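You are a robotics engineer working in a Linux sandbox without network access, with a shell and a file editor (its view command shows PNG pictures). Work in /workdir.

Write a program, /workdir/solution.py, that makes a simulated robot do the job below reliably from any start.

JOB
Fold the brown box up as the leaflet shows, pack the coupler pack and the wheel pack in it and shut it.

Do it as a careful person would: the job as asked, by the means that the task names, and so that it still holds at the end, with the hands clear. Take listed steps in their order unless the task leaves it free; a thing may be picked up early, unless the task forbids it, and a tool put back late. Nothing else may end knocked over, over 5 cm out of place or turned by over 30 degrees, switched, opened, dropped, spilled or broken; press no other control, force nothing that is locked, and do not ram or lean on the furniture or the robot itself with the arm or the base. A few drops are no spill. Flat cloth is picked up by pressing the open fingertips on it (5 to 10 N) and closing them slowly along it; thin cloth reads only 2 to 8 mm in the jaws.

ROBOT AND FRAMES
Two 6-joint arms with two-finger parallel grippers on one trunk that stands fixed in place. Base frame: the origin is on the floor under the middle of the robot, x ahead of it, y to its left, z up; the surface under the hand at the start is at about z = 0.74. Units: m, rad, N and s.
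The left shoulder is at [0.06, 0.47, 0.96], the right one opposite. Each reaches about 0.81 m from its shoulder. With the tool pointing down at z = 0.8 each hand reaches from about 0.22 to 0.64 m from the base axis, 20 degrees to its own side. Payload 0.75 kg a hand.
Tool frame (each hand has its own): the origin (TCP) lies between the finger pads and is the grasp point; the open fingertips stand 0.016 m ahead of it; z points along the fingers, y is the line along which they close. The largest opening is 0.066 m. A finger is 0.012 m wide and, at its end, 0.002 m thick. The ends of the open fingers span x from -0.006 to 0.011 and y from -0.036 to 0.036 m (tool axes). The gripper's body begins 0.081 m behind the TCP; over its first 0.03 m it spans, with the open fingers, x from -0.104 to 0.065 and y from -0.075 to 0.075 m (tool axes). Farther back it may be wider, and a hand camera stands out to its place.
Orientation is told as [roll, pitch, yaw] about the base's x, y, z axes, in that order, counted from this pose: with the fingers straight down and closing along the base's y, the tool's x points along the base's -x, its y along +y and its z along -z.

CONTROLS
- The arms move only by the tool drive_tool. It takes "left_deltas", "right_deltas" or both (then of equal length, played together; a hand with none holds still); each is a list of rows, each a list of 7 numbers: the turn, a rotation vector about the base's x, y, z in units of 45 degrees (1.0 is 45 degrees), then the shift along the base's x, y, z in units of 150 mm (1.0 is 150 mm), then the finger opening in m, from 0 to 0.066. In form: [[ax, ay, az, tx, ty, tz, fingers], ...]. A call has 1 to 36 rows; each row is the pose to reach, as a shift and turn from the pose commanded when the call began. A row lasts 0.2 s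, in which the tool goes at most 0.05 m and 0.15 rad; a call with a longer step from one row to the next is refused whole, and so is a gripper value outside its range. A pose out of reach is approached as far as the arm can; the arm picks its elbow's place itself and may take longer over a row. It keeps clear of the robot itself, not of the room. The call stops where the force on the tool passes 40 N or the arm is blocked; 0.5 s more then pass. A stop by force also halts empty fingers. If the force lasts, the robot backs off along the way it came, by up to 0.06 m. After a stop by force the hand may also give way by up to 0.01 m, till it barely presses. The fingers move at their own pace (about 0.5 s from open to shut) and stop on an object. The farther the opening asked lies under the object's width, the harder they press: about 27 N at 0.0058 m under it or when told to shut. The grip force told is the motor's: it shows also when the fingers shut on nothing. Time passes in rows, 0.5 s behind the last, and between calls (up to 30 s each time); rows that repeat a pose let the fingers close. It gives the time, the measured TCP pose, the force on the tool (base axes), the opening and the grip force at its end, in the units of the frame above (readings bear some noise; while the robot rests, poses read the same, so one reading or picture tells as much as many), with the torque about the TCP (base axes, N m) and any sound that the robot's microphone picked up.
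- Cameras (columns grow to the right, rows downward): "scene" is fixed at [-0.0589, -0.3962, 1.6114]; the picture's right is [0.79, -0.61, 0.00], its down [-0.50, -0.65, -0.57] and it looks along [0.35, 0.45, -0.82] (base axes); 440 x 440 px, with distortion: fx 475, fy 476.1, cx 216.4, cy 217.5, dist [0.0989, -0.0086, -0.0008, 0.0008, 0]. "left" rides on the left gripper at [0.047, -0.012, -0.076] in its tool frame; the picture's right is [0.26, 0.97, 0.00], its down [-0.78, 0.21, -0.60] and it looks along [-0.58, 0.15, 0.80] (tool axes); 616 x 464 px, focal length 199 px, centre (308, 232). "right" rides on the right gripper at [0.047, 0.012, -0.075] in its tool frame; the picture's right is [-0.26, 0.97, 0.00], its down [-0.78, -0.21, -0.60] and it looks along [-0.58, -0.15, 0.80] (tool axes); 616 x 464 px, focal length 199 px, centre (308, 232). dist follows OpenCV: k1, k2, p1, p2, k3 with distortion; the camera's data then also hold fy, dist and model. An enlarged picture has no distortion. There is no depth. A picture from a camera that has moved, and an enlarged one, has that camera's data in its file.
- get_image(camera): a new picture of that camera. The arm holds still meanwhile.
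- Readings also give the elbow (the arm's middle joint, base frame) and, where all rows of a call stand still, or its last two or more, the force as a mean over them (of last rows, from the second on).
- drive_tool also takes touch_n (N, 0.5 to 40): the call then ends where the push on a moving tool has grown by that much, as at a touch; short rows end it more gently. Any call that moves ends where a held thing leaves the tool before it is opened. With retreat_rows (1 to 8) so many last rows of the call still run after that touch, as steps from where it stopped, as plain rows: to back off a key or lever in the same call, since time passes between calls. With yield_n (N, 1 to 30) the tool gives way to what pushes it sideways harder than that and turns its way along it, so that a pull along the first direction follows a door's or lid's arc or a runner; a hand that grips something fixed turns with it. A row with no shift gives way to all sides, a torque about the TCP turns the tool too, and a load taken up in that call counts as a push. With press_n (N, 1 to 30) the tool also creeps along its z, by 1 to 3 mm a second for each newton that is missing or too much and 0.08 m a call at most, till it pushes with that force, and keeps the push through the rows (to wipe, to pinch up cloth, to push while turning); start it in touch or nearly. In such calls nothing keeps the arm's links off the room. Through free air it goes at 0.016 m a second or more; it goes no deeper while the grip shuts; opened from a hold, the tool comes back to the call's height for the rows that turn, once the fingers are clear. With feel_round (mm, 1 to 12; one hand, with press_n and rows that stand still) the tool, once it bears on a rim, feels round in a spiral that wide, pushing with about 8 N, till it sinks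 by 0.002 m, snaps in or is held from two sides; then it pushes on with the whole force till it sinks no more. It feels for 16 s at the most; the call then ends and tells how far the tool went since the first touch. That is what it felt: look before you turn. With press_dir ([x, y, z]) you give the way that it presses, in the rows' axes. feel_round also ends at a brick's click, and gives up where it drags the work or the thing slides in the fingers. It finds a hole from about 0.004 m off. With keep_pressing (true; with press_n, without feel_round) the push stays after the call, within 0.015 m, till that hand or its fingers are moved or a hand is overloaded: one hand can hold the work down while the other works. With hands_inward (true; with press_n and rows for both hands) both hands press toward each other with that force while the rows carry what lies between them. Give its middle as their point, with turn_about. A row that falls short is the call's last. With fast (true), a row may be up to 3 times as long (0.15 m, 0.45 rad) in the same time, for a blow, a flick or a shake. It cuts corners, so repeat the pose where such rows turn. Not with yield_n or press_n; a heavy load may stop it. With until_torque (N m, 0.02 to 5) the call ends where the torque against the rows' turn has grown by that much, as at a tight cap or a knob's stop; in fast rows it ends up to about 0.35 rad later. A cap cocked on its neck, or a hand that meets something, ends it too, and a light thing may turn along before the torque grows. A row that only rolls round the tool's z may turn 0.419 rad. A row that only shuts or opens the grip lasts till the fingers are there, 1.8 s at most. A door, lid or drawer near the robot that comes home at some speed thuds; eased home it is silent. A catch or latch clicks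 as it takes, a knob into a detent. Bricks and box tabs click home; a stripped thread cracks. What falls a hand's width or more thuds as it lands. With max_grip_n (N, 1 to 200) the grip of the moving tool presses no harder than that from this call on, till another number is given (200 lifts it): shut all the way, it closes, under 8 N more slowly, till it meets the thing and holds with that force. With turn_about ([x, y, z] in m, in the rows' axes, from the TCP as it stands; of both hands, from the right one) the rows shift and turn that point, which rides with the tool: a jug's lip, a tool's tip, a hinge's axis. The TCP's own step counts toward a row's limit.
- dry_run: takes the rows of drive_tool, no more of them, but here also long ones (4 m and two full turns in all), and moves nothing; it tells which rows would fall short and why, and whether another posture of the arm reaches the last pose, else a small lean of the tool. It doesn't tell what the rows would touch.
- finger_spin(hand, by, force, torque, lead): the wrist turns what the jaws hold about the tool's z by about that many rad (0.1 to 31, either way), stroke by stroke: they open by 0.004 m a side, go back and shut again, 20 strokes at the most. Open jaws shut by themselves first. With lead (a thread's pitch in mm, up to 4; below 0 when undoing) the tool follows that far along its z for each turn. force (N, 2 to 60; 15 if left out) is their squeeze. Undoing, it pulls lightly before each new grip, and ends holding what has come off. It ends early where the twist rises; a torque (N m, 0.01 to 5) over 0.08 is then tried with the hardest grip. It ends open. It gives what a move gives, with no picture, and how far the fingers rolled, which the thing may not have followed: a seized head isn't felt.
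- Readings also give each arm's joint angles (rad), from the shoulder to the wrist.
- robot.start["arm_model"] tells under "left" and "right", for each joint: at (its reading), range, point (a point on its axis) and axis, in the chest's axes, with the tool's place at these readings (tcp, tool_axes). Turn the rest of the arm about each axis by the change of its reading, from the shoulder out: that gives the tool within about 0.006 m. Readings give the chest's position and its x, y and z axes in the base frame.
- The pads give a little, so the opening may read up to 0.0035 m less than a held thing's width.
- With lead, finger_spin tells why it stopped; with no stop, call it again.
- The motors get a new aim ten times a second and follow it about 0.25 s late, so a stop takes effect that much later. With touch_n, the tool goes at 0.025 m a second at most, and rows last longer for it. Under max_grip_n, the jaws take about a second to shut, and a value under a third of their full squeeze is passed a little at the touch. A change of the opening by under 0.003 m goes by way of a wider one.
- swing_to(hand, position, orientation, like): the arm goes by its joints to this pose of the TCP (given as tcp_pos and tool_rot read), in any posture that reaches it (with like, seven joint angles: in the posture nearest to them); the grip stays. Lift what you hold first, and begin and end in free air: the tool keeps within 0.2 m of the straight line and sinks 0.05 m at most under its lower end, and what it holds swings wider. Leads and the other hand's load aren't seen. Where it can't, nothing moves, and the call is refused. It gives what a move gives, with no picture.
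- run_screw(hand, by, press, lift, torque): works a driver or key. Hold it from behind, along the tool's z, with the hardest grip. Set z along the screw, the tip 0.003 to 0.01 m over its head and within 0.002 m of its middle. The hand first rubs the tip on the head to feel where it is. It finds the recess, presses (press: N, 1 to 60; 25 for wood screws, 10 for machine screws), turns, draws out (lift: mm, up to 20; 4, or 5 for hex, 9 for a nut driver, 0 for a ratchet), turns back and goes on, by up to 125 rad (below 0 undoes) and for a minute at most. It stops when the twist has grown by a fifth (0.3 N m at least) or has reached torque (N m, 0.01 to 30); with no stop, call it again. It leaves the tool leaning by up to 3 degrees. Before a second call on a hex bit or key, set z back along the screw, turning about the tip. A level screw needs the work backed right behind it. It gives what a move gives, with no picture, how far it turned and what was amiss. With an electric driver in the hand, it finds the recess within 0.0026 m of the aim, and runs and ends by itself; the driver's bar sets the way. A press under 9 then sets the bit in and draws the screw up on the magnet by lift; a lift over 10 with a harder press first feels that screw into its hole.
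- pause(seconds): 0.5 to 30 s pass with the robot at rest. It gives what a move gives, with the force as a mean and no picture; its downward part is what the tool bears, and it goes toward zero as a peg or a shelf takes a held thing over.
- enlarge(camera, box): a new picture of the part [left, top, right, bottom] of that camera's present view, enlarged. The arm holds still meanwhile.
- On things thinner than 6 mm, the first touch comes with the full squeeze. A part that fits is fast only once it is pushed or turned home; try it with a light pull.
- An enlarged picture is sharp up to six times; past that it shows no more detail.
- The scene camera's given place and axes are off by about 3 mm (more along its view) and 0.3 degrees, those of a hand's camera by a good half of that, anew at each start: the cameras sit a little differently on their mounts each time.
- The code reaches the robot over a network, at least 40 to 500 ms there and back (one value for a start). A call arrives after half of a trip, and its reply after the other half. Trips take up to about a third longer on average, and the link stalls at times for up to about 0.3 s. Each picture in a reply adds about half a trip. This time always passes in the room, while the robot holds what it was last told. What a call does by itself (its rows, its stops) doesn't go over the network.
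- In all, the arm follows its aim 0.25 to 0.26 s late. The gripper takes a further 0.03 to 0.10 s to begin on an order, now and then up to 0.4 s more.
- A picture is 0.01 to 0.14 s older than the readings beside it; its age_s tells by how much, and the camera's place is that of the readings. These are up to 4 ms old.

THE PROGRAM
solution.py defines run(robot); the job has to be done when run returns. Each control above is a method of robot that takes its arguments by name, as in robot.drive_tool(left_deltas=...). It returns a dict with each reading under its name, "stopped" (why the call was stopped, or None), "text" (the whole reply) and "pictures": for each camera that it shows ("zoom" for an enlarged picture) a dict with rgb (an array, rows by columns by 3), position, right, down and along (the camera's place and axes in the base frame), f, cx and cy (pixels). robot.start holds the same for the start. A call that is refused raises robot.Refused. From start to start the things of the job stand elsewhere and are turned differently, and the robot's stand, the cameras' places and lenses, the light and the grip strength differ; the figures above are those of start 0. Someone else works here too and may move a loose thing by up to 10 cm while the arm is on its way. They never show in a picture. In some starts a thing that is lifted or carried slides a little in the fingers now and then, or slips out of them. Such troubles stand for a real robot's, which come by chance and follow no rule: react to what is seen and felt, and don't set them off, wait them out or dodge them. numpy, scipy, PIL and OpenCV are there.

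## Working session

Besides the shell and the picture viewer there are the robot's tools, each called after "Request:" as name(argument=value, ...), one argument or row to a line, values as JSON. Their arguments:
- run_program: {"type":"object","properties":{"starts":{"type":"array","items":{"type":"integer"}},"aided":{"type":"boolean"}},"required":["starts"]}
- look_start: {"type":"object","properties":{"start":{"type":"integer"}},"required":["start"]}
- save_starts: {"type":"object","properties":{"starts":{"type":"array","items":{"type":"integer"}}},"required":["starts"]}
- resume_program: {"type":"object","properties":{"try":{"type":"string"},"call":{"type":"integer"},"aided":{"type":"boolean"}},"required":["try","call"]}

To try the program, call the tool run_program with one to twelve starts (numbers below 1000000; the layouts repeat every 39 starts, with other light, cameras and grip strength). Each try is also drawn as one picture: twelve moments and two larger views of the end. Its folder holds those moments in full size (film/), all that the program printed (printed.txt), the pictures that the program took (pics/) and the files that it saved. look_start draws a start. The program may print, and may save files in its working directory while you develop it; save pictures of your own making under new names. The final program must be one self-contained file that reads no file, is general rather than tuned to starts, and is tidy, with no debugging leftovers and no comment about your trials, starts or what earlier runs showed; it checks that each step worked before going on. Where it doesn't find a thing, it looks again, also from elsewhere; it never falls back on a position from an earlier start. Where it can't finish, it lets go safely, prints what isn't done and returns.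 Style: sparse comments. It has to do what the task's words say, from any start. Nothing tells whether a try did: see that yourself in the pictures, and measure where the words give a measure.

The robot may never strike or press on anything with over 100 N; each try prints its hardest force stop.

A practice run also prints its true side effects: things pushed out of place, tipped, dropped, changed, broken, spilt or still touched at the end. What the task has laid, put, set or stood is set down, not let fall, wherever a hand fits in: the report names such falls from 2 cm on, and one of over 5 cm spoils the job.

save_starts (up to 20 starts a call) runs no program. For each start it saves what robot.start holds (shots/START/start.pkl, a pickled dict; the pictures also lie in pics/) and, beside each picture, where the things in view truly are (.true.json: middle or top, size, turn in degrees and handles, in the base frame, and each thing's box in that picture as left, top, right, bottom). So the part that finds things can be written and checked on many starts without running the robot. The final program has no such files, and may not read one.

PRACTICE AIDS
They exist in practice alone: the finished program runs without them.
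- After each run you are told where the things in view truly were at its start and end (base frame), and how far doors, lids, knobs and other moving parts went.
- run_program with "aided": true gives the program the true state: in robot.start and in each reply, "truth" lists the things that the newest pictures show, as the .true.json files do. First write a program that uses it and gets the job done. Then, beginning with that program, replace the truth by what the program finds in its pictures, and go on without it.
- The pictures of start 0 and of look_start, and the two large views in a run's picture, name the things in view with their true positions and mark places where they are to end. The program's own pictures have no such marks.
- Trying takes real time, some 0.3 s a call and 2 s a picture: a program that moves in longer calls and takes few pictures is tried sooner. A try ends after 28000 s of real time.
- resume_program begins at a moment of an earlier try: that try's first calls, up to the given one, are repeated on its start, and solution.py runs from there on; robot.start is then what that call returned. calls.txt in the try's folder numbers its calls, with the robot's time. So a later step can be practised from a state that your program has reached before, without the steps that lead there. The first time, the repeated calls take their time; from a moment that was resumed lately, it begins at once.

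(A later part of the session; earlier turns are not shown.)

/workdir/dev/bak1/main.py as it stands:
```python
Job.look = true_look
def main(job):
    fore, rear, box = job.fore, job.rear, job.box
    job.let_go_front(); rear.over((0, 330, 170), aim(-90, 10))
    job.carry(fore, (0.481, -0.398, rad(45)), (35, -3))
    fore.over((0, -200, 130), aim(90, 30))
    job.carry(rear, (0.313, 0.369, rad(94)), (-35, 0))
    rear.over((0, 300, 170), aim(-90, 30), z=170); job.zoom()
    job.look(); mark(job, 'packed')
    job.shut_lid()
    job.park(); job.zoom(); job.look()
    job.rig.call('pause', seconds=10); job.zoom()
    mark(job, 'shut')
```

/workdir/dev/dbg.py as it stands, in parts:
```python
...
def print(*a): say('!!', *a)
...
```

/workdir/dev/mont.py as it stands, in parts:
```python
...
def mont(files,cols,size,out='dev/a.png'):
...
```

```bash
cd /workdir && sed -n 960,1400p solution.py
```

```text
        self.fore.hold(3, grip=0)
        self.pinched(self.fore, name, *thickness)

    def centre(self, place, closely):
        """Take the box by its near side and bring it to this place."""
        def act(_):
            p, R = (-SIDE_U, -10, 14), aim(90, 3)
            self.stand_aside(self.rear.arm)
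            self.take('near side', p, R)
            self.drag(place, [(self.fore, p, R)])
            self.go()
            self.fore.hold(2, grip=30).rise()
        limits = iter((8 if closely else 15, 15, 15))
        self.achieve('bring the box into reach', lambda: self.lies_at(place, next(limits, 20)), act)

    def turn_ear(self, s, e):
        """Pinch an ear from above and bend it well inward, lifting it clear of the floor."""
        hand, name, end, height = self.fore if e < 0 else self.rear, ear(s, e), 147 + 4 * e, 26

        def at(a, lift=3):
            hinge = [s * SIDE_U, e * EAR_V, height + lift * np.sin(rad(a))]
            return hinge + turn(Z, rad(a * s * e)) @ Y * 34 * e, aim(heading + a * s * e, 0)
        for least, heading in product((-10, 10), (-90 * e, 90 * e)):
            sweep = np.linspace(max(self.angle[name], least), end, 17)
            if hand.follows(map(at, sweep)):
                break
        p, R = at(sweep[0], 0)
        now = at(self.angle[name], 0)[0] + 40 * np.cos(rad(self.angle[FLANK[s] + ' side'])) * s * X
        hand.over(now, R, 60).line(now).line(p)
        self.go()
        hand.hold(3, grip=0)
        self.pinched(hand, name, 1, 5)
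        height, self.angle[name] = hand.pose()[0][2], 55
        hand.trace(map(at, sweep))
        self.pinched(hand, name, 1, 5)
        self.rig.call('pause', seconds=6)
        hand.trace(map(at, np.linspace(end, 88, 7))).hold(2, grip=30).rise()
        self.angle[name] = 87

    def pinched(self, hand, name, thinnest, thickest):
        self.go()
        if not thinnest < hand.arm.width / MM < thickest:
            raise Trouble(f'the {name} is not between the fingers')

    def fold_ear(self, s, e):
        def act(attempt):
            self.centre(self.place_for(0, 0.002) if s > 0 else self.place_for(s), attempt > 0)
            other = self.rear if e < 0 else self.fore
            other.press((0, 190, 5) if e < 0 else (0, -150, 5), aim(90 * e, 30), 14, grip=66)
            self.go()
            self.turn_ear(s, e)
        name = ear(s, e)
        self.achieve('turn in the ' + name, lambda: self.angle[name] >= 70, act, [name, FLANK[s] + ' side'])

    def rock(self):
        """Hold the box by an ear and tip it over its front crease, so that the front wall stays a little raised."""
        hinge, p, R = FRONT_V * Y, np.array([64, -EAR_V - 2, 16]), aim(90, 0, -90)
        self.stand_aside(self.rear.arm)
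        self.take('ear', p, R)
        path = [(hinge + tipped(p - hinge, Y, a), tipped(R, Y, a)) for a in np.linspace(0, 46, 10)]
        self.fore.trace(path).hold(5)
        self.go()
        self.fore.trace(path[::-1])
        self.go()
        self.fore.hold(2, grip=30).rise()
        self.angle['front'] = 15

    def roll_front(self):
        """Raise the front wall with one finger, roll the inner wall over the ears and squeeze it in."""
        hand = self.fore
        now = np.array([self.angle['front'], self.angle['top'] + self.angle['inner']])

        def at(tip, lean, width=66):
            return FRONT_V * Y + tip + polar(-Y, -lean, width / 2), aim(90, lean, -90)

        def behind(front, over):
            if now[1] > 70:
                return at(polar(-Y, front - 2, 51) + polar(Y, min(30, 90 - front) - 90, 11), 30, -66)
            tip = on_strip(front, over, 36) - np.interp(front + over, [30, 90], [13, 0]) * Z
            return at(np.maximum(tip, [0, -200, 4]), np.interp(front + over, [50, 130], [0, 22]))
        self.rear.press((0, 44, 7), aim(-90, 34, 180), grip=20)
        self.go()
        p, R = behind(*now)
        hand.over(p - 32 * Y, R, 66, z=110).line(p - 32 * Y)
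        for front, over in between([now, np.maximum(now, (50, 15)), np.maximum(now, (80, 50)), (92, 75), (92, 92)], 6):
            hand.line(*behind(front, over), force=polar(-Y, max(front + over * (now[1] <= 70) + 70, 170), 2.5))
        self.go()
        self.angle.update(front=90, top=76, inner=103)
        for w, z, lean, width, push in STRADDLE[int(now[1] <= 70):]:
            hand.line(*at(w * Y + z * Z, lean, width), step=4, grip=width, force=-push * Z)
            self.go()
        self.rear.hold(1, force=-5 * Z)
        self.squeeze_front()

    def squeeze_front(self):
        """Pinch the double wall at its foot, then wipe down it with a loose grip so that the tabs find their slots."""
        hand = self.fore
        for _ in range(4):
            gap = hand.arm.width / MM
            hand.hold(2, grip=max(gap, 24))
            for _ in range(2):
                hand.shift(min(5 - hand.pose()[0][2], 0) * Z)
                self.go()
            hand.shift((8 - gap) / 2 * Y, grip=0).hold(3)
            self.go()
            if hand.arm.width < 9.5 * MM:
                break
        self.pinched(hand, 'front wall', 6, 10)
        hand.landed()
        hand.hold(2, grip=7.5).shift(-3 * Z, step=2, force=-13 * Z).hold(2)
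        self.go()
        hand.landed()
        hand.hold(2, force=(0, 0, 0)).shift(4 * Z, grip=26).hold(1).rise(70)
        self.go()

    def seat_tabs(self):
        """Press on the ridge of the double wall over each tab. Until both have clicked, squeeze it and press again."""
        for again in range(3):
            if again:
                self.take('front wall', (0, FRONT_V + 5, 8), aim(90, 0, -90), (6, 18))
                self.squeeze_front()
            for u in (45, -45):
                self.fore.press((u, FRONT_V + 6, 58), aim(90, 0), 20, grip=40)
                self.go()
            if self.rig.clicks >= 2:
                break
        else:
            print('The tabs were pressed in, but not heard to click.')
        self.finished.add('tabs')

    def fold_front(self):
        def rolled():
            return self.angle['front'] > 75 and self.angle['top'] + self.angle['inner'] > 140

        def act(attempt):
            if rolled():
                return self.seat_tabs()
            self.finished.discard('tabs')
            self.centre(self.place_for(0), attempt > 2)
            if on_strip(self.angle['front'], self.angle['top'] + self.angle['inner'])[2] < 14:
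                return self.rock()
            self.roll_front()
        self.achieve('lock the front wall', lambda: rolled() and 'tabs' in self.finished, act,
                     ['front', 'top', 'inner'], tries=12)

    def hold_front(self, place):
        p, R = (0, FRONT_V + 3.3, 16), aim(90, 0, -90)
        self.take('front wall', p, R, (6, 12))
        if not self.lies_at(place, 10):
            self.drag(place, [(self.fore, p, R)])
        self.fore.hold(1, force=-8 * Z)
        self.rig.sync()

    def let_go_front(self):
        self.rig.sync()
        self.fore.hold(2, force=(0, 0, 0))
        self.go()
        self.fore.hold(2, grip=26).rise()

    def raise_back(self):
        """Tip the box so that the lid comes off the table, take the lid and stand it upright."""
        fore, rear, hinge, held = self.fore, self.rear, FRONT_V * Y, self.fore.pose(True)

        def rocked(p, R, by):
            return hinge + tipped(p - hinge, Y, by), tipped(R, Y, by)

        def lid(back, by=0):
            p, R = self.box.clasp('lid', (0, 225), -90, 90, {'back': back, 'lid': 0})
            return rocked(p, tipped(R, Y, max(30 - back - by, 0)), by)
        start = self.angle['back']
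        rock = max(20 - start, 0)
        fore.trace((rocked(*held, a) for a in np.linspace(0, rock, 6)), force=(0, 0, 0))
        p, R = lid(start, rock)
        rear.over(p - 95 * R[:, 2], R, 66, z=130)
        self.rig.sync()
        rear.line(p)
        self.go()
        rear.hold(3, grip=0)
        self.pinched(rear, 'lid', 1, 20)
        for t in np.linspace(0, 1, 6):
            self.rig.sync()
            fore.line(*rocked(*held, rock - rock * t))
            rear.line(*lid(start + (35 - start) * t, rock - rock * t))
        fore.hold(1, force=-8 * Z)
        rear.trace(lid(a) for a in np.linspace(35, 92, 10)).hold(20)
        self.go()
        rear.trace(lid(a) for a in np.linspace(92, 43, 8)).hold(2, grip=50).back(95)
        self.angle['back'] = 40

    def fold_wing(self, s):
        hand, name = self.rear, FLANK[s] + ' wing'

        def at(a):
            return self.box.clasp(name, (s * 126, 209), -90 - s * np.interp(a, [60, 145], [0, 28]), -90 * s, {name: a})
        start = max(self.angle[name], 20)
        p, R = at(self.angle[name])[0], at(start)[1]
        hand.over(p - 100 * R[:, 2], R, 50).line(p)
        self.go()
        hand.hold(2, grip=0).trace(at(a) for a in np.linspace(start, 160, 15))
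        self.pinched(hand, name, 1, 6)
        self.rig.call('pause', seconds=6)
        hand.trace(at(a) for a in np.linspace(160, 98, 7)).hold(2, grip=30).back(100)
        self.angle[name] = 90

    def fold_flap(self):
        def at(back, flap):
            return self.box.clasp('flap', (0, 270), -90, 90, {'back': back, 'flap': flap})
        hand, now = self.rear, (self.angle['back'], self.angle['flap'])
        p, R = at(*now)
        hand.over(p - 50 * R[:, 2], R, 50).line(p)
        self.go()
        hand.hold(2, grip=0).trace(at(*a) for a in between([now, (20, 120)], 8))
        self.pinched(hand, 'flap', 1, 6)
        self.rig.call('pause', seconds=3)
        hand.trace(at(*a) for a in between([(20, 120), (now[0] - 3, 68)], 8)).hold(2, grip=40).back(50)
        self.angle['flap'] = 66

    def fold_lid(self):
        def holding(work, *args):
            def act(_):
                self.hold_front(self.place_for(max([0, *args])))
                work(*args)
                self.let_go_front()
            return act
        angle = self.angle
        self.achieve('raise the back wall', lambda: angle['back'] > 25, holding(self.raise_back), LID)
        for s in (1, -1):
            name, limits = FLANK[s] + ' wing', iter((87, 85) if angle['flap'] < 45 else ())
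            self.achieve('fold the ' + name, lambda: angle[name] > next(limits, 80), holding(self.fold_wing, s), LID)
        self.achieve('fold the flap', lambda: angle['flap'] > 45, holding(self.fold_flap), LID)

    def shut_lid(self):
        """Carry the lid over with one finger while the other backs the box; the front hand tucks the flap in."""
        fore, rear, angle = self.fore, self.rear, self.angle

        def behind(along, back, lid):
            R, t = self.box.frames({'back': back, 'lid': lid})['lid']
            p = R @ [0, LID_V + along, 0] + t
            lean = min(deg(np.arccos(np.clip((BACK_V + 2 - p[1]) / 66, 0, 1))), 48)
            return p - polar(-Y, lean, 34), aim(-90, lean, 90)

        def before(lid, flap):
            R, t = self.box.frames({'back': 90, 'lid': lid, 'flap': flap})['flap']
            return R @ [0, FLAP_V + 22, -3] + t
        fore.press((0, FRONT_V + 11, 56), aim(90, 40), 12, grip=66)
        start = 112, max(angle['back'] + angle['lid'] - 10, 21), 0
        p, R = behind(*start)
        rear.over(p + 50 * Y, R, 66, z=170).line(p + 50 * Y).line(p)
        self.go()
        rear.trace(behind(*a) for a in between([start, (112, 62, 10), (56, 75, 10), (56, 91, 35), (56, 91, 52)], 8))
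        self.go()
        fore.hold(1, force=(0, 0, 0)).shift((0, -5, 6)).line((0, -105, 72)).line(before(62, 60) - 25 * Y)
        self.rig.sync()
        rear.line(*behind(56, 91, 62), step=4)
        self.go()
        for flap in np.linspace(60, 112, 6):
            fore.line(before(62, flap), force=(flap - 60) / 12 * Y)
        self.go()
        for lid in np.linspace(62, 76, 7):
            fore.line(before(lid, 112))
            rear.line(*behind(56, 91, lid))
        self.go()
        fore.shift((0, -25, 10), force=(0, 0, 0))
        for lid in np.linspace(76, 90, 7):
            rear.line(*behind(56, 91, lid), force=-6 * Z)
        self.go()
        angle.update(back=89, lid=91, flap=88)

    def press_lid(self):
        self.fore.press((0, -45, 58), aim(90, 35), 15, grip=66)
        self.go()
        self.rig.call('pause', seconds=10)
        if self.fore.pose()[0][2] > 56:
            raise Trouble('the lid does not go down')
        self.finished.add('lid')

    def shut(self):
        def done():
            return 'lid' in self.finished and angle['back'] + angle['lid'] > 165 and min(map(angle.get, LID)) > 40

        def act(_):
            if angle['back'] + angle['lid'] < 90:
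                self.fold_lid()
            if angle['back'] + angle['lid'] < 160:
                self.shut_lid()
            self.press_lid()
        angle = self.angle
        self.achieve('shut the lid', done, act, LID)

    def locate(self, name, attempt):
        """Find a pack and measure it from several sides; tells the hand that is over it, its middle and its axes."""
        height = max(self.box.top() + 25, 110)
        for _ in range(3):
            if self.spots[name] is None:
                self.spots[name] = find_pack(self.view_from(SURVEY[:3]) + [self.overview()], name)
            spot, self.spots[name], views = self.spots[name], None, []
            if spot is None:
                continue
            hand, other = self.hands[::1 if spot[1] * self.box.mirror > (0, 0.06, -0.06)[attempt % 3] else -1]
            self.stand_aside(other.arm)
            for heading, lean in GLANCES:
                R = aim(heading, lean, -heading)
                p = self.box.local(spot) - height * R[:, 2] / -R[2, 2]
                if not hand.follows([(p, R)]):
                    continue
                hand.over(p, R, 66, z=height)
                views.append(self.picture(hand.arm))
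                hand.arm.trim()
                spot = find_pack(views, name, spot, 0.16)
                if spot is None:
                    break
                found = measure_pack(views, name, spot)
                if found:
                    self.spots[name] = np.r_[found[0][:2], TABLE]
                    return hand, *found
        raise Trouble(f'the {name} was not found')

    def route(self, start, end, hang):
        """Poses that take a pack from start to end: low over the table, and clear over the box."""
        (p, R), (to, way) = start, end
        edges = [np.linspace(slab, np.roll(slab, 2, 0), 9).reshape(-1, 3) for slab in self.box.slabs()]
        card = self.box.local(np.vstack(edges))
        for t in np.linspace(0, 1, int(norm(to - p) / 19) + 2):
            early = min(2 * t, 1)
            at = p + (to - p) * [early, t, t]
            distance = norm(card[:, :2] - at[:2], axis=1)
            clear = card[:, 2] + np.interp(distance, [70, 110, 130, 170], [hang + 24, -70, -70, -200])
            yield np.r_[at[:2], max(*clear, hang + 28, at[2] + 15)], exp(log(way @ R.T) * early) @ R

    def ways_to_carry(self, middle, axes, to):
        """Paths from a grip across a pack to a pose that lays it down at `to`, as flat as the hand can lean."""
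        middle, axes = self.box.local(middle), self.box.axes().T @ axes
        if tilt(axes) < FLAT:
            axes = levelling(axes) @ axes
            middle[2] = middle[2] if middle[2] > 19 else 9
        for lean, sense, half in product((0, 15, -15, 30, -30), (1, -1), (0, np.pi)):
            across = axes[:, 1 if abs(axes[2, 1]) < 0.7 else 2]
            across = unit(across * [1, 1, abs(across[2]) < 0.45]) * sense * np.copysign(1, across[1])
            along = turn(across, rad(lean)) @ unit(across * across[2] - Z)
            p, R = middle + 6 * along, np.c_[np.cross(across, along), across, along]
            level = levelling(axes)
            u, v, _ = level @ across
            level = turn(Z, half - np.arctan(v / (u or 1e-9))) @ level
            corners = middle - p + CUBOID @ axes.T
            hang, rest = -corners[:, 2].min(), -(corners @ level[2]).min()
            end = to + rest * Z, level @ R
            if end[1][2, 2] < -0.8:
                yield [(p, R), *self.route((p, R), end, max(hang, rest)), (end[0] + 15 * Z, end[1]), end]

    def carry(self, name, hand, middle, axes, to):
        height = max(self.box.top() + 25, 85)
        for path in self.ways_to_carry(middle, axes, to):
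            p, R = path[0]
            if hand.follows([(np.r_[p[:2], height], R), *path]):
                break
        else:
            raise Trouble(f'the {name} cannot be brought to its place')
        hand.over(p - 45 * R[:, 2], R, 66, z=height)
        for short, step in ((45, 20), (0, 8)):
            hand.line(p - short * R[:, 2], step=step)
            view = self.picture(hand.arm)
            extent = pack_extent(view, name, middle)
            if extent is None or np.percentile(pack_gaps(view, extent, middle, axes), 25) < -8:
                raise Trouble(f'the {name} has moved')
        hand.hold(3, grip=0)
        self.pinched(hand, name, 12, 53)
        hand.trace(path[1:-1], step=25)
        self.pinched(hand, name, 12, 53)
        hand.line(*path[-1], step=4).hold(1, force=-3 * Z)
        self.pinched(hand, name, 12, 53)
        hand.hold(2, grip=58, force=(0, 0, 0)).back(40).rise()
        self.spots[name] = self.box.world(to * [1, 1, 0])

    def make_room(self, name):
        """Move a pack aside if it lies where the blank or the hands have to go."""
        def aside():
            return self.spots[name] is not None and not -0.27 < self.spots[name][1] * m < 0.33

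        def act(attempt):
            hand, middle, axes = self.locate(name, attempt)
            if not aside():
                to = max(middle[0], self.edge + 0.06), m * (0.345 if hand is self.rear else -0.29), TABLE
                self.carry(name, hand, middle, axes, self.box.local(to))
        m = self.box.mirror
        self.achieve(f'move the {name} aside', aside, act)

    def pack(self, name, other):
        """Set a pack down in its half of the box. One that stands or leans is first laid on the table."""
        def inside(which):
            return find_pack(self.views, which, self.box.place, 0.06)

        def act(attempt):
            taken = inside(other) if other in self.finished else None
            self.finished.discard(name)
            hand, middle, axes = self.locate(name, attempt)
            far = hand is self.fore if taken is None else self.box.local(taken)[0] < 0
            if tilt(axes) >= FLAT:
                self.carry(name, hand, middle, axes, (-210 if hand is self.fore else 360) * Y)
            else:
                if attempt < 7 or inside(name) is None:
                    self.carry(name, hand, middle, axes, np.array([35 if far else -35, 6, 3]))
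                self.finished.add(name)
            self.stand_aside(hand.arm)
        self.achieve(f'pack the {name}', lambda: name in self.finished and inside(name) is not None, act,
                     ['back', 'lid', 'flap'], tries=10)

    def prepare(self):
        self.survey()
        for name in PACKS:
            self.make_room(name)

    def fold_sides(self):
        for s in (1, -1):
            self.fold_side(s)

    def fold_ears(self):
        for s, e in ((-1, -1), (-1, 1), (1, 1), (1, -1)):
            self.fold_ear(s, e)

    def pack_both(self):
        """Pack one after the other, then see that the first is still in."""
        first, second = PACKS[::self.box.mirror]
        for name, other in ((first, second), (second, first), (first, second)):
            self.pack(name, other)


def run(robot):
    job = Job(robot)
    steps = {'finding the things': job.prepare, 'folding up the sides': job.fold_sides,
             'turning in the ears': job.fold_ears, 'locking the front wall': job.fold_front,
             'folding the lid': job.fold_lid, 'packing': job.pack_both, 'shutting the box': job.shut}
    for k, step in enumerate(steps.values()):
        try:
            step()
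        except (Trouble, robot.Refused) as trouble:
            with suppress(robot.Refused):
                job.let_go()
            print(f'Stopped: {trouble}. Not done: {", ".join(list(steps)[k:])}.')
            return
    print('The box is folded, packed and shut.')
```

```bash
cd /workdir && ls runs/071_start1039 runs/071_start1039/pics | head -120; cut -c1-150 runs/071_start1039/calls.txt | head -70; ls dev; cat dev/mont.py
```

```text
runs/071_start1039:
calls.txt
film
film.png
pics
printed.txt
solution.py

runs/071_start1039/pics:
000_left.json
000_left.png
000_right.json
000_right.png
000_scene.json
000_scene.png
002_left.json
002_left.png
003_right.json
003_right.png
006_left.json
006_left.png
007_right.json
007_right.png
009_left.json
009_left.png
010_right.json
010_right.png
013_left.json
013_left.png
014_right.json
014_right.png
017_left.json
017_left.png
018_right.json
018_right.png
020_left.json
020_left.png
021_right.json
021_right.png
024_scene.json
024_scene.png
026_left.json
026_left.png
027_right.json
027_right.png
030_left.json
030_left.png
031_right.json
031_right.png
033_left.json
033_left.png
034_right.json
034_right.png
037_left.json
037_left.png
038_right.json
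038_right.png
041_left.json
041_left.png
042_right.json
042_right.png
044_left.json
044_left.png
045_right.json
045_right.png
048_scene.json
048_scene.png
050_left.json
050_left.png
051_right.json
051_right.png
054_left.json
054_left.png
055_right.json
055_right.png
057_left.json
057_left.png
058_right.json
058_right.png
061_left.json
061_left.png
062_right.json
062_right.png
065_left.json
065_left.png
066_right.json
066_right.png
068_left.json
068_left.png
069_right.json
069_right.png
072_scene.json
072_scene.png
1 2.8 s drive_tool
2 2.9 s get_image
3 3.1 s get_image
4 5.8 s drive_tool
5 5.9 s get_image
6 6.1 s get_image
7 9.2 s drive_tool
8 9.3 s get_image
9 9.5 s get_image
10 12.2 s drive_tool
11 12.3 s get_image
12 12.4 s get_image
13 17.9 s drive_tool
14 18.1 s get_image
15 18.2 s get_image
16 22.1 s drive_tool
17 22.2 s get_image
18 22.4 s get_image
19 26.1 s drive_tool
20 26.2 s get_image
21 30.9 s drive_tool
22 31.0 s get_image
23 31.2 s get_image
24 33.9 s drive_tool
25 34.0 s get_image
26 34.2 s get_image
27 37.4 s drive_tool
28 37.5 s get_image
29 37.7 s get_image
30 40.4 s drive_tool
31 40.5 s get_image
32 40.7 s get_image
33 46.2 s drive_tool
34 46.3 s get_image
35 46.5 s get_image
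36 50.3 s drive_tool
37 50.5 s get_image
38 50.6 s get_image
39 54.6 s drive_tool
40 54.7 s get_image
41 59.3 s drive_tool
42 59.4 s get_image
43 59.6 s get_image
44 62.3 s drive_tool
45 62.4 s get_image
46 62.6 s get_image
47 65.7 s drive_tool
48 65.8 s get_image
49 65.9 s get_image
50 68.6 s drive_tool
51 68.7 s get_image
52 68.9 s get_image
53 74.4 s drive_tool
54 74.5 s get_image
55 74.7 s get_image
56 78.7 s drive_tool
57 78.8 s get_image
58 79.0 s get_image
59 82.7 s drive_tool
60 82.8 s get_image
61 85.3 s drive_tool
62 87.7 s drive_tool
a.png
b.png
bak1
build.py
cal.pkl
cal.py
cal2.py
cal3.py
chk.py
dbg.py
ed.py
f.sh
final.py
fing.py
fr.py
geo.py
kin.py
leaf.pkl
lg.py
lib0.py
main.py
main0.py
margin.py
mock.py
mock2.py
mockall.sh
mont.py
n.sh
old
ov.py
ov0.png
ov12.png
ov24.png
ov36.png
p.sh
parts
s.py
sides.py
t1.py
t2.py
t3.py
t4.py
t5.py
t6.py
t7.py
t8.py
top.py
v.sh
w.sh
x0.py
import sys,glob
from PIL import Image,ImageDraw
def mont(files,cols,size,out='dev/a.png'):
    ims=[Image.open(f).convert('RGB') if isinstance(f,str) else Image.fromarray(f) for f in files]
    ims=[m.resize((int(m.width*size/m.height),size),Image.LANCZOS) for m in ims]
    w=max(m.width for m in ims); rows=-(-len(ims)//cols)
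    W=Image.new('RGB',(w*cols,size*rows))
    for i,m in enumerate(ims):
        if isinstance(files[i],str): ImageDraw.Draw(m).text((3,3),files[i].split('/')[-1][:-4],fill=(255,0,255),font_size=16)
        W.paste(m,(w*(i%cols),size*(i//cols)))
    W.save(out)
if __name__=='__main__':
    pat,cols,size=sys.argv[1],int(sys.argv[2]),int(sys.argv[3])
    d=sorted(glob.glob('runs/*'))[-1]
    fs=sorted(sum([glob.glob(p if p.startswith('runs') else d+'/'+p) for p in pat.split(',')],[]))
    if len(sys.argv)>4: fs=eval('fs['+sys.argv[4]+']') if ':' in sys.argv[4] else [fs[int(i)] for i in sys.argv[4].split(',')]
    print(len(fs)); mont(fs,cols,size)
```

```bash
cd /workdir && python3 - <<'E'
import sys,glob
sys.path.insert(0,'dev')
from mont import mont
fs=sorted(glob.glob('runs/071_start1039/pics/*.png'))
mont(fs[:16],4,300)
E
cat dev/dbg.py; cat dev/main.py; cat dev/build.py; cat runs/071_start1039/pics/002_left.json
```

```text
import sys, pickle, time, traceback, base64, zlib, io
np.set_printoptions(precision=1, suppress=True, linewidth=200)
LOG, TRUTH, NOTES, SNAP = [], {}, [], {}
TN = {'far side': 'right side', 'near side': 'left side', 'far front ear': 'right front ear', 'near front ear': 'left front ear', 'far back ear': 'right back ear', 'near back ear': 'left back ear', 'front': 'front wall', 'top': 'wall top', 'inner': 'inner wall', 'back': 'back wall', 'lid': 'lid', 'far wing': 'right lid wing', 'near wing': 'left lid wing', 'flap': 'lid flap'}
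SHORT = {k: ''.join(w[0] for w in k.split()) if ' ' in k else k for k in TN}
LAST = {}
JOB = []
def say(*a):
    NOTES.append(' '.join(str(x) for x in a))
def true_box(T):
    b = T.get('brown box')
    if not b: return None
    m = 1 if abs(b['yaw']) < 90 else -1
    box = Box(*b['centre'][:2], wrap(rad(b['yaw'] + 90 - 90 * m)), m)
    box.seen = set(); A, Bw = [np.array([0, 0, 1.5])], [b['centre']]
    ts = {}
    for k, n in TN.items():
        if m < 0: n = n.replace('right', '#').replace('left', 'right').replace('#', 'left')
        t = TRUTH.get('brown box ' + n)
        if t: box.angle[k] = t['now']
        if 'brown box ' + n in T: box.seen.add(k); ts[k] = t
    for sg, n in FLANK.items():
        for e in (-1, 1):
            if ear(sg, e) in ts and n + ' side' not in ts:
                p = box.local(ts[ear(sg, e)]['pivot']); box.angle[n + ' side'] = deg(np.arctan2(p[2] - 1.5, sg * p[0] - SIDE_U)); box.seen.add(n + ' side')
    F = box.frames()
    for k, t in ts.items():
        if 'ear' not in k and (PANELS[k][0] in ('floor', None) or PANELS[k][0] in ts):
            R, o = F[PANELS[k][0]]; A.append(R @ [PANELS[k][1][0], 184.1 if 'wing' in k else PANELS[k][1][1], 1.5] + o); Bw.append(t['pivot'])
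    if len(A) > 3 and not b['tilt']:
        a, w = box.world(A)[:, :2], np.array(Bw)[:, :2]; a0, w0 = a - a.mean(0), w - w.mean(0)
        box.place[2] += np.clip((a0[:, 0] * w0[:, 1] - a0[:, 1] * w0[:, 0]).sum() / (a0 ** 2).sum(), -0.009, 0.009)
        box.place[:2] += np.clip((w - box.world(A)[:, :2]).mean(0), -0.0005, 0.0005)
    box.tilt = b['tilt']
    return box
def truth_line(reply):
    T = {t['name']: t for t in reply.get('truth', [])}
    TRUTH.update(T)
    b = true_box(T)
    if not b: return ''
    LAST['box'] = b
    ch = [k for k in TN if k in b.seen and abs(b.angle[k] - LAST.get(k, 0)) > 1.2]
    LAST.update({k: b.angle[k] for k in ch})
    return f"{b.place[0] * 1000:.0f} {b.place[1] * 1000:.0f} {deg(b.place[2]):.1f} " + (f't{b.tilt} ' if b.tilt else '') + ' '.join(f'{SHORT[k]}={b.angle[k]:.0f}' for k in ch)
_call = Rig.call
def call(self, name, **args):
    r = _call(self, name, **args)
    slim = dict(r, pictures={c: {k: v for k, v in p.items() if k != 'rgb'} for c, p in r['pictures'].items()})
    LOG.append((name, args, slim, {a.side: {k: v for k, v in vars(a).items() if k != 'rows'} for a in self.arms}))
    odd = [l[:130] for l in r['text'].split('\n') if not l.startswith(('left_', 'right_', 'chest', 'clock', 'taken', 'stops so far')) and 'joints allow' not in l]
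    f = lambda v: ','.join(f'{x:.0f}' for x in v)
    st = [x.name for x in traceback.extract_stack()]
    if r['pictures']:
        t = truth_line(r)
        if 'view_from' not in st: say(' ', len(LOG) + BASE, 'pic', args['camera'][0], t)
    elif odd or name != 'pause' and 'view_from' not in st and len(args.get('left_deltas', args.get('right_deltas', []))) < 36:
        say(len(LOG) + BASE, f"t{r.get('clock'):.0f}", [x for x in st if x not in ('go', 'call', 'peek', 'pinched', 'picture')][-1], *[f"{a.side[0]}: e {f((a.pose()[0] - a.pose(a.goal)[0]) * 1000)} F {f(r[a.side + '_wrist_force'])} w{a.width * 1000:.1f}/{r[a.side + '_grasp_force']:.0f}" + (' BRANCH' if abs(a.q - a.goal).max() > 0.6 else '') for a in self.arms if a.side + '_deltas' in args and (abs(np.array(args[a.side + '_deltas'])[:, :6]).max() > 1e-6 or len(LOG) > 1 and LOG[-2][3][a.side]['told'][1] != a.told[1])], *[('!! ' if 'click' not in o else '** ') + o for o in odd])
    LAST['clock'] = r.get('clock', LAST.get('clock', 0))
    return r
Rig.call = call
def snapshot(job):
    d = {k: v for k, v in vars(job).items() if k not in ('rig', 'views')}
    SNAP[len(LOG) + BASE] = pickle.dumps(([vars(a) for a in job.rig.arms], job.rig.clicks, vars(job.box), {k: v for k, v in d.items() if k not in ('box', 'fore', 'rear', 'hands', 'angle')}, {k: v for k, v in LAST.items() if k != 'box'}, TRUTH))
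def peek(self, hand):
    self.go()
    if PEEK: self.rig.call('get_image', camera=hand.arm.side if hand else 'scene')
Job.peek = peek
LOOKS, SAID = [], {}
def fresh(n, a, t):
    old = SAID.get(n, (0, 0))
    if abs(a - old[0]) > 5 or abs((t or 0) - old[1]) > 5: SAID[n] = a, t or 0; return True
def report(self, what, names, before):
    t = LAST.get('box'); b = self.box
    LOOKS.append((len(LOG), len(self.views), names, before, (b.place.copy(), dict(b.angle)), b.mirror, t and (t.place, t.angle)))
    e = (b.place - (t.place if t else 0)) * [1000, 1000, 57.3]
    say('##', what, len(LOG) + BASE, f"t{LAST['clock']:.0f} at {b.place[0] * 1000:.0f} {b.place[1] * 1000:.0f} {deg(b.place[2]):.1f}" + (f" err {e[0]:.1f} {e[1]:.1f} {e[2]:.1f}" if t else '') + f" q{agreement(self.views, b):.2f}/{len(self.views)}",
        *[w for w in [f"{SHORT[n]}={b.angle[n]:.0f}" + (f"({t.angle[n]:.0f})" if t and abs(t.angle[n] - b.angle[n]) > 3.5 else '') for n in TN if fresh(n, b.angle[n], t and t.angle[n])]])
    snapshot(self)
_look, _survey = Job.look, Job.survey
def look(self, *names):
    before = self.box.place.copy(), dict(self.box.angle)
    try: _look(self, *names)
    finally: report(self, 'look', names, before)
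def survey(self):
    try: _survey(self)
    finally: report(self, 'survey', (), None)
    say('## edge', round(self.edge, 3), 'leaflet', (self.leaflet.ravel() * 1000).round(), [v if v is None else (v[:2] * 1000).round() for v in self.spots.values()])
Job.look, Job.survey = look, survey
_locate = Job.locate
def locate(self, name, attempt):
    def true():
        t = TRUTH[name]; b = LAST['box']
        return f"true {b.local(t['centre']).round()} yaw {t['yaw'] % 180:.0f} tilt {t['tilt']}"
    try: hand, c, A = _locate(self, name, attempt)
    except Trouble:
        if name in TRUTH: say('== lost', name[0], true())
        raise
    if name in TRUTH: say('==', len(LOG) + BASE, name[0], self.box.local(c).round(), f"yaw {deg(np.arctan2(A[1, 0], A[0, 0])) % 180:.0f} tilt {tilt(A):.0f}", true())
    return hand, c, A
Job.locate = locate
SLIPS = {}
_carry = Job.carry
def carry(self, name, hand, middle, axes, to):
    if not SLIPS.get(name) or to[2] < 2 or abs(self.box.local(middle)[1]) < abs(SLIPS[name][0]) + 30: return _carry(self, name, hand, middle, axes, to)
    v = SLIPS[name].pop(0); say('== SLIP at', v)
    def trace(path, **how):
        k = int(np.argmin([abs(p[1] - v) for p, R in path]))
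        Hand.trace(hand, path[:k + 1], **how); hand.hold(0, grip=56); Hand.trace(hand, path[k + 1:k + 3], **how)
        self.go(); raise Trouble('test slip')
    hand.trace = trace
    try: _carry(self, name, hand, middle, axes, to)
    finally: del hand.trace
Job.carry = carry
def print(*a): say('!!', *a)
def zoom(job, p=(0, 30, 30), r=0.2):
    job.go()
    c = job.scene; d = job.box.world(p) - c['position']; z = d @ c['along']
    u, v, k = c['cx'] + c['f'] * (d @ c['right']) / z, c['cy'] + c['f'] * (d @ c['down']) / z, c['f'] * r / z
    job.rig.call('enlarge', camera='scene', box=[int(max(0, u - k)), int(max(0, v - k)), int(min(440, u + k)), int(min(440, v + k))])
Job.zoom = zoom
def run(robot):
    if STATE:
        job = Job.__new__(Job); rig = job.rig = Rig.__new__(Rig); rig.robot = robot
        arms, rig.clicks, box, rest, last, truth = pickle.loads(zlib.decompress(base64.b64decode(STATE)))
        rig.arms = [Arm.__new__(Arm) for _ in arms]
        for a, d in zip(rig.arms, arms): vars(a).update(d)
        b = Box(0, 0, 0, 1); vars(b).update(box); job.take_sides(b); vars(job).update(rest); LAST.update(last); TRUTH.update(truth)
    else:
        job = Job(robot); truth_line(robot.start)
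        job.scene = {k: v for k, v in robot.start['pictures']['scene'].items() if k != 'rgb'}
    JOB.append(job)
    try:
        main(job); say('## DONE')
    except Exception as e:
        tb = traceback.extract_tb(e.__traceback__)
        say('!! Traceback', ' '.join(f'{f.name}:{f.lineno}' for f in tb), '|', repr(e))
    pickle.dump(LOG, open('log.pkl', 'wb')); pickle.dump(SNAP, open('snap.pkl', 'wb')); pickle.dump(LOOKS, open('looks.pkl', 'wb'))
    open('notes.txt', 'w').write('\n'.join(NOTES) + '\n')
PEEK = False
def main(job):
    for step in (job.prepare, job.fold_sides, job.fold_ears, job.fold_front, job.fold_lid, job.pack_both, job.shut): step()
#!/usr/bin/env python3
"""build.py [run:call]  -> solution.py from parts + dev/main.py, then mock"""
import sys, pickle, base64, zlib, os, glob
os.chdir('/workdir')
src = ''.join(open(f'dev/{n}.py').read() for n in ('final', 'dbg') if os.path.exists(f'dev/{n}.py'))
state, base, arg = '', 0, sys.argv[1] if len(sys.argv) > 1 else '1'
if ':' in arg:
    d, k = arg.split(':'); base = int(k); d = glob.glob(f'runs/{int(d):03d}_*')[0] if d.isdigit() else 'runs/' + d
    state = base64.b64encode(zlib.compress(pickle.load(open(d + '/snap.pkl', 'rb'))[base])).decode()
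    arg = d.split('start')[1]; print('resume', d, base)
open('solution.py', 'w').write(src + f'BASE = {base}\nSTATE = {state!r}\n' + open('dev/main.py').read())
if '-n' not in sys.argv: os.system(f'python3 dev/mock.py {int(arg) % 39}')
{"position": [0.2904, 0.2135, 0.9335], "right": [-0.2517, 0.7902, -0.5588], "down": [0.7723, 0.512, 0.3761], "along": [0.5833, -0.3369, -0.7391], "f": 199.2, "cx": 308.0, "cy": 232.0, "age_s": 0.034}
```

View /workdir/dev/a.png

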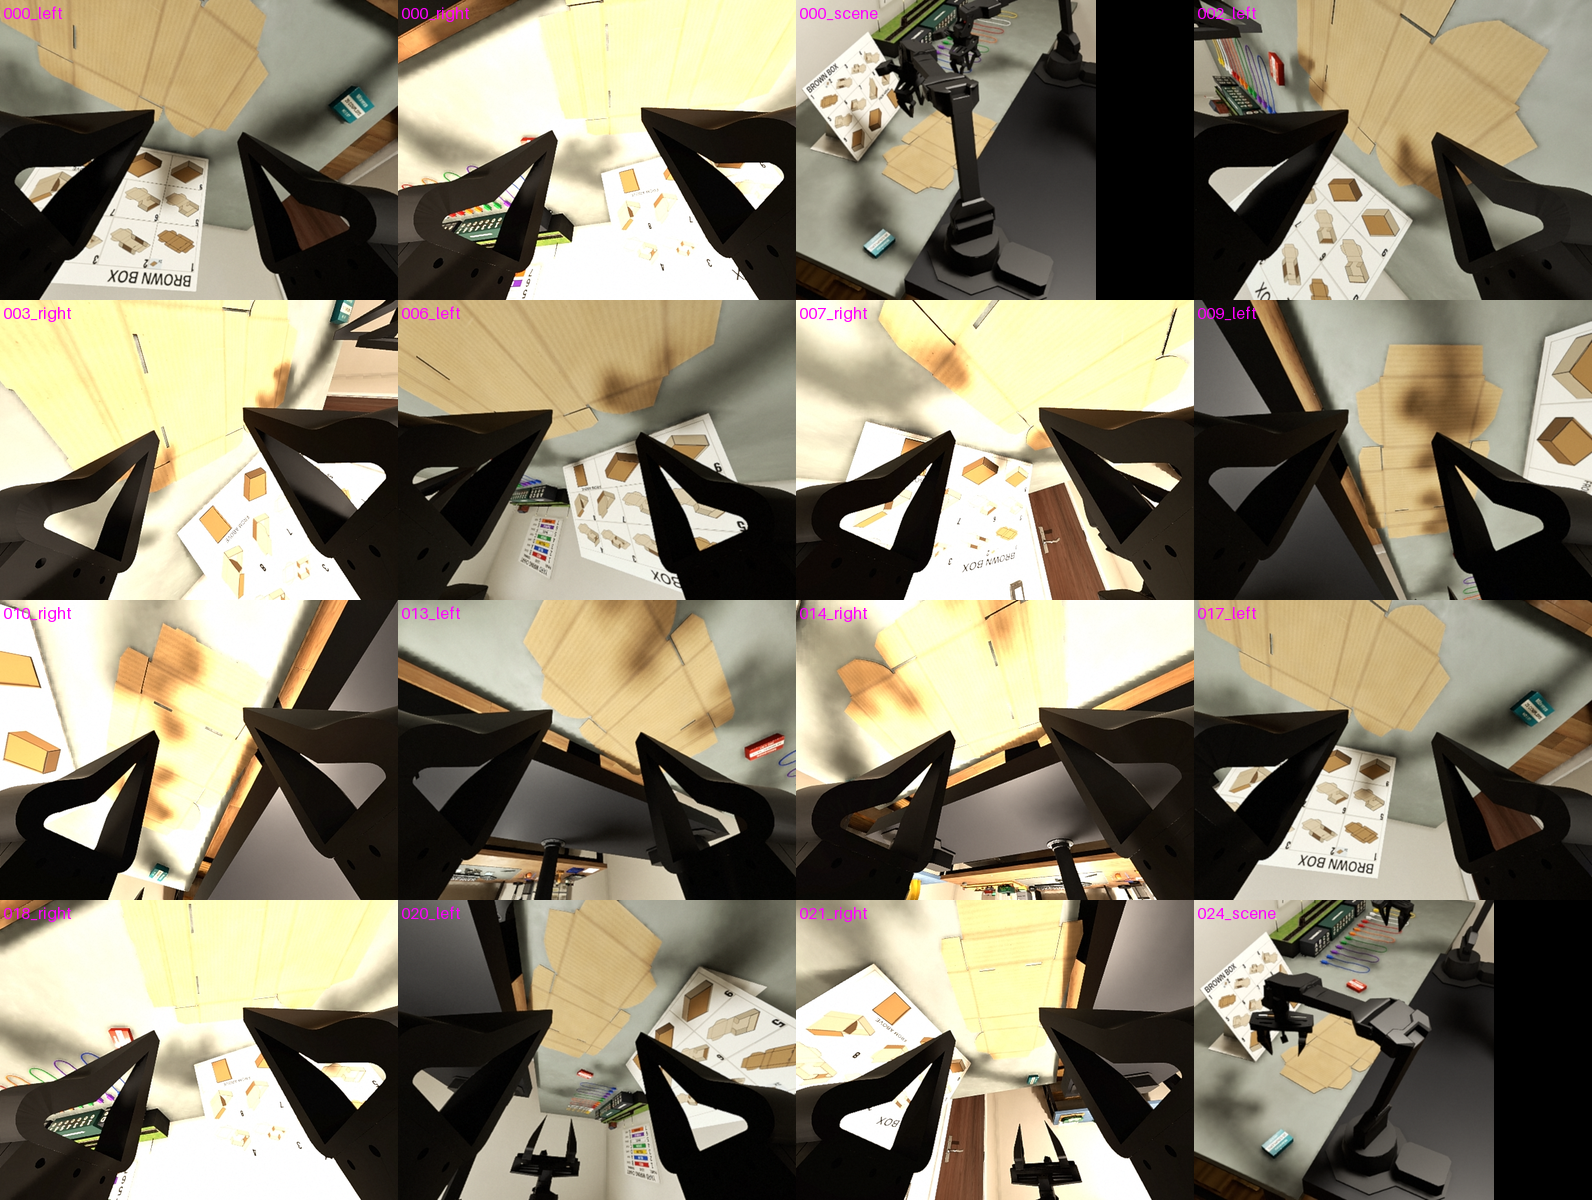

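```bash
cd /workdir && ls shots | wc -l && ls shots | sort -n | tr '\n' ' ' && python3 - <<'E'
import sys,glob,json,numpy as np,cv2
from PIL import Image
for f,pts in (('003_right',[(300,60),(200,150),(30,150),(300,250)]),('007_right',[(350,60),(150,120),(60,100),(600,100)]),('021_right',[(300,120),(150,60),(320,200),(190,140)]),('014_right',[(300,80),(520,100),(110,130),(40,150)]),('010_right',[(270,150),(150,100),(220,90),(380,60)])):
    im=np.array(Image.open(f'runs/071_start1039/pics/{f}.png').convert('RGB')).astype(float)
    print(f,[im[v-3:v+4,u-3:u+4].mean((0,1)).round().tolist() for u,v in pts])
rows=[]
for f in glob.glob('runs/*/pics/000_*.png')+glob.glob('shots/*/pics/000_*.png'):
    im=np.array(Image.open(f).convert('RGB'))
    s=f.split('/')[1].split('start')[-1]; cam=f.split('_')[-1][:-4]
    rows.append((s,cam,(im[...,1]>=250).mean(),np.percentile(im[...,1],75)))
rows=sorted(set((s,c,round(a,2),b) for s,c,a,b in rows),key=lambda r:-r[3])
print(len(rows)); print(rows[:30]); print(rows[-30:])
E
```

```text
59
0 1 2 3 4 5 6 7 8 9 10 11 12 13 14 15 16 17 18 19 20 21 22 23 24 25 26 27 28 29 30 31 32 33 34 35 36 37 38 39 40 41 42 43 44 45 46 47 48 49 50 51 52 53 54 55 56 57 58 003_right [[255.0, 255.0, 186.0], [255.0, 255.0, 175.0], [240.0, 235.0, 186.0], [255.0, 255.0, 204.0]]
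007_right [[255.0, 255.0, 200.0], [176.0, 166.0, 137.0], [200.0, 192.0, 159.0], [255.0, 255.0, 193.0]]
021_right [[254.0, 254.0, 181.0], [254.0, 245.0, 215.0], [253.0, 249.0, 174.0], [255.0, 244.0, 214.0]]
014_right [[232.0, 229.0, 173.0], [255.0, 255.0, 255.0], [227.0, 162.0, 96.0], [184.0, 173.0, 143.0]]
010_right [[254.0, 244.0, 154.0], [255.0, 255.0, 231.0], [230.0, 164.0, 97.0], [255.0, 255.0, 255.0]]
363
[('1039', 'right', np.float64(0.53), np.float64(255.0)), ('1040', 'right', np.float64(0.22), np.float64(248.0)), ('428', 'left', np.float64(0.13), np.float64(240.0)), ('17', 'right', np.float64(0.06), np.float64(236.0)), ('57', 'right', np.float64(0.09), np.float64(233.0)), ('1034', 'right', np.float64(0.08), np.float64(233.0)), ('26', 'right', np.float64(0.07), np.float64(231.0)), ('16', 'right', np.float64(0.14), np.float64(231.0)), ('422', 'left', np.float64(0.11), np.float64(231.0)), ('414', 'right', np.float64(0.07), np.float64(227.0)), ('16', 'scene', np.float64(0.12), np.float64(225.0)), ('1040', 'left', np.float64(0.08), np.float64(224.0)), ('1029', 'right', np.float64(0.03), np.float64(221.0)), ('420', 'right', np.float64(0.04), np.float64(220.0)), ('427', 'right', np.float64(0.04), np.float64(220.0)), ('1037', 'left', np.float64(0.04), np.float64(219.0)), ('3', 'scene', np.float64(0.06), np.float64(218.0)), ('414', 'left', np.float64(0.05), np.float64(218.0)), ('46', 'left', np.float64(0.04), np.float64(217.0)), ('1022', 'right', np.float64(0.04), np.float64(217.0)), ('16', 'left', np.float64(0.05), np.float64(216.0)), ('1030', 'left', np.float64(0.05), np.float64(216.0)), ('417', 'left', np.float64(0.05), np.float64(216.0)), ('1028', 'left', np.float64(0.07), np.float64(215.0)), ('43', 'right', np.float64(0.04), np.float64(214.0)), ('41', 'left', np.float64(0.04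), np.float64(212.0)), ('1040', 'scene', np.float64(0.07), np.float64(212.0)), ('425', 'right', np.float64(0.02), np.float64(211.0)), ('2', 'scene', np.float64(0.03), np.float64(211.0)), ('18', 'right', np.float64(0.05), np.float64(211.0))]
[('34', 'right', np.float64(0.0), np.float64(159.0)), ('413', 'scene', np.float64(0.0), np.float64(159.0)), ('13', 'scene', np.float64(0.0), np.float64(159.0)), ('54', 'scene', np.float64(0.01), np.float64(159.0)), ('1047', 'scene', np.float64(0.0), np.float64(158.0)), ('1021', 'right', np.float64(0.0), np.float64(158.0)), ('0', 'scene', np.float64(0.0), np.float64(158.0)), ('33', 'scene', np.float64(0.0), np.float64(158.0)), ('407', 'left', np.float64(0.0), np.float64(157.0)), ('1042', 'right', np.float64(0.0), np.float64(157.0)), ('32', 'left', np.float64(0.0), np.float64(156.0)), ('413', 'left', np.float64(0.0), np.float64(156.0)), ('26', 'scene', np.float64(0.0), np.float64(153.0)), ('407', 'scene', np.float64(0.0), np.float64(153.0)), ('1024', 'right', np.float64(0.0), np.float64(152.0)), ('43', 'scene', np.float64(0.0), np.float64(152.0)), ('423', 'right', np.float64(0.0), np.float64(151.0)), ('1015', 'right', np.float64(0.0), np.float64(150.0)), ('405', 'scene', np.float64(0.0), np.float64(150.0)), ('36', 'scene', np.float64(0.0), np.float64(148.0)), ('411', 'scene', np.float64(0.0), np.float64(146.0)), ('36', 'left', np.float64(0.0), np.float64(145.0)), ('25', 'left', np.float64(0.0), np.float64(143.0)), ('424', 'right', np.float64(0.0), np.float64(141.0)), ('12', 'left', np.float64(0.0), np.float64(141.0)), ('401', 'scene', np.float64(0.0), np.float64(140.0)), ('1018', 'scene', np.float64(0.0), np.float64(137.0)), ('50', 'right', np.float64(0.0), np.float64(134.0)), ('28', 'scene', np.float64(0.0), np.float64(131.0)), ('12',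 'scene', np.float64(0.0), np.float64(124.0))]
```

```bash
cd /workdir && for f in dev/t[1-8].py; do echo "== $f $(wc -l < $f)"; head -3 $f | cut -c1-160; done; cat dev/lg.py; ls runs/*/looks.pkl | awk -F/ '{print $2}' | tail -70 | tr '\n' ' '; nproc; free -g | head -2; df -h . | tail -1
```

```text
== dev/t1.py 32
exec(open('/workdir/dev/lg.py').read())
import time
np.set_printoptions(precision=1, suppress=True)
== dev/t2.py 23
exec(open('/workdir/dev/t1.py').read().split("if __name__")[0])
def calib(st, arms, views):
    scene = View(st['pictures']['scene'])
== dev/t3.py 14
exec(open('/workdir/dev/lg.py').read())
for s in (2, 3, 12, 15, 16, 17, 31):
    L = load(f'045_start{s}'); st, T = shot(s); out = []
== dev/t4.py 12
exec(open('/workdir/dev/t2.py').read().split("\nif __name__")[0])
ims = []
for s in (2, 3, 12, 15, 16, 17, 31):
== dev/t5.py 8
exec(open('/workdir/dev/lg.py').read())
out, ims = [], []
for k in range(39):
== dev/t6.py 8
from lg import *
np.set_printoptions(precision=2)
for run, ks, s in (('053_start22', (87, 88), 'left'), ('053_start57', (99, 100), 'right'), ('053_start15', (99, 100, 120, 121, 128, 129), 'right'), ('053_start0
== dev/t7.py 21
from lg import *
rows = []
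for k in sorted(int(d.split('/')[-1]) for d in glob.glob('/workdir/shots/*')):
== dev/t8.py 5
from lg import *
ims=[]
for run,call,name in (('060_start422',302,'wheel pack'),('060_start422',304,'wheel pack'),('060_start424',306,'coupler pack')):
import pickle, glob, sys, os
exec(''.join(open(f'/workdir/dev/{n}.py').read() for n in ('final', 'dbg') if os.path.exists(f'/workdir/dev/{n}.py')))
del print
def load(n=None):
    d = glob.glob(f'/workdir/runs/{n:03d}_*')[0] if isinstance(n, int) else '/workdir/runs/' + n if n else sorted(glob.glob('/workdir/runs/*'))[-1]
    return pickle.load(open(d + '/log.pkl', 'rb'))
def arm_at(e, side):
    a = Arm.__new__(Arm); vars(a).update(e[3][side]); return a

import json
from mont import mont
def shot(k):
    st = pickle.load(open(f'/workdir/shots/{k}/start.pkl', 'rb'))
    return st, {t['name']: t for f in glob.glob(f'/workdir/shots/{k}/pics/*.true.json') for t in json.load(open(f))['things']}
def draw(view, box, k=1, crop=False):
    im = cv2.resize(view.rgb, None, fx=k, fy=k, interpolation=cv2.INTER_CUBIC)
    def dots(P, c):
        for p in view.project(P): cv2.circle(im, tuple(np.int32(((p + .5) * k - .5) * 16)), 16, c, -1, cv2.LINE_AA, 4)
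    _, P0, _, free = outline(view, box); dots(P0[~free], (0, 255, 255)); dots(P0[free], (128, 128, 255))
    _, P, _, g = gaps(view, box, 0.003); ok = abs(g) < 0.0025; dots(P[ok], (0, 0, 255)); dots(P[~ok], (255, 0, 0))
    if crop:
        p = view.project(P0) * k; a, b = np.int32(np.maximum(p.min(0) - 10, 0)), np.int32(p.max(0) + 10); im = im[a[1]:b[1], a[0]:b[0]]
    return im
def views_at(run, call, n=None):
    """Views of the look that ended at this call, with the box before and after and the true one."""
    from PIL import Image
    d = '/workdir/runs/' + run; L = load(run); fs = sorted(glob.glob(d + '/pics/*.png'), key=lambda f: int(os.path.basename(f).split('_')[0]))
    fs = [f for f in fs if not os.path.basename(f).startswith('000')]
    ks = [k for k, e in enumerate(L) if e[2]['pictures']]; fs = fs[len(fs) - len(ks):]
    look = [l for l in pickle.load(open(d + '/looks.pkl', 'rb')) if l[0] == call]
    out = []
    for k in [k for k in ks if k < call][-(n or look[0][1]):]:
        (c, p), = L[k][2]['pictures'].items()
        out.append(View(dict(p, rgb=np.array(Image.open(fs[ks.index(k)]).convert('RGB'))), arm_at(L[k], c) if c in SIDES else None))
    def mk(s):
        if not s: return None
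        b = Box(*s[0], look[0][5]); b.angle.update(s[1]); return b
    return (out, look[0][2], *[mk(look[0][i]) for i in (3, 4, 6)]) if look else out
046_start15 046_start16 046_start2 047_start1 048_start1 049_start15 050_start15 051_start1 051_start15 051_start16 051_start2 053_start0 053_start15 053_start16 053_start22 053_start29 053_start57 053_start7 053_start9 054_start15 054_start16 054_start22 054_start29 054_start3 054_start4 054_start57 054_start9 055_start16 056_start10 056_start3 056_start4 056_start5 056_start57 056_start6 056_start8 056_start9 057_start401 057_start402 057_start403 057_start404 057_start407 057_start409 057_start410 057_start411 058_start406 058_start413 058_start414 058_start415 058_start416 058_start417 058_start418 058_start420 059_start415 060_start421 060_start422 060_start423 060_start424 060_start425 060_start426 061_start421 062_start424 063_start405 063_start412 063_start427 063_start428 064_start424 065_start424 067_start1019 067_start1025 069_start1019 2
               total        used        free      shared  buff/cache   available
Mem:               3           0           3           0           0           3
/dev/vda        252G  6.8G   75G   9% /
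```

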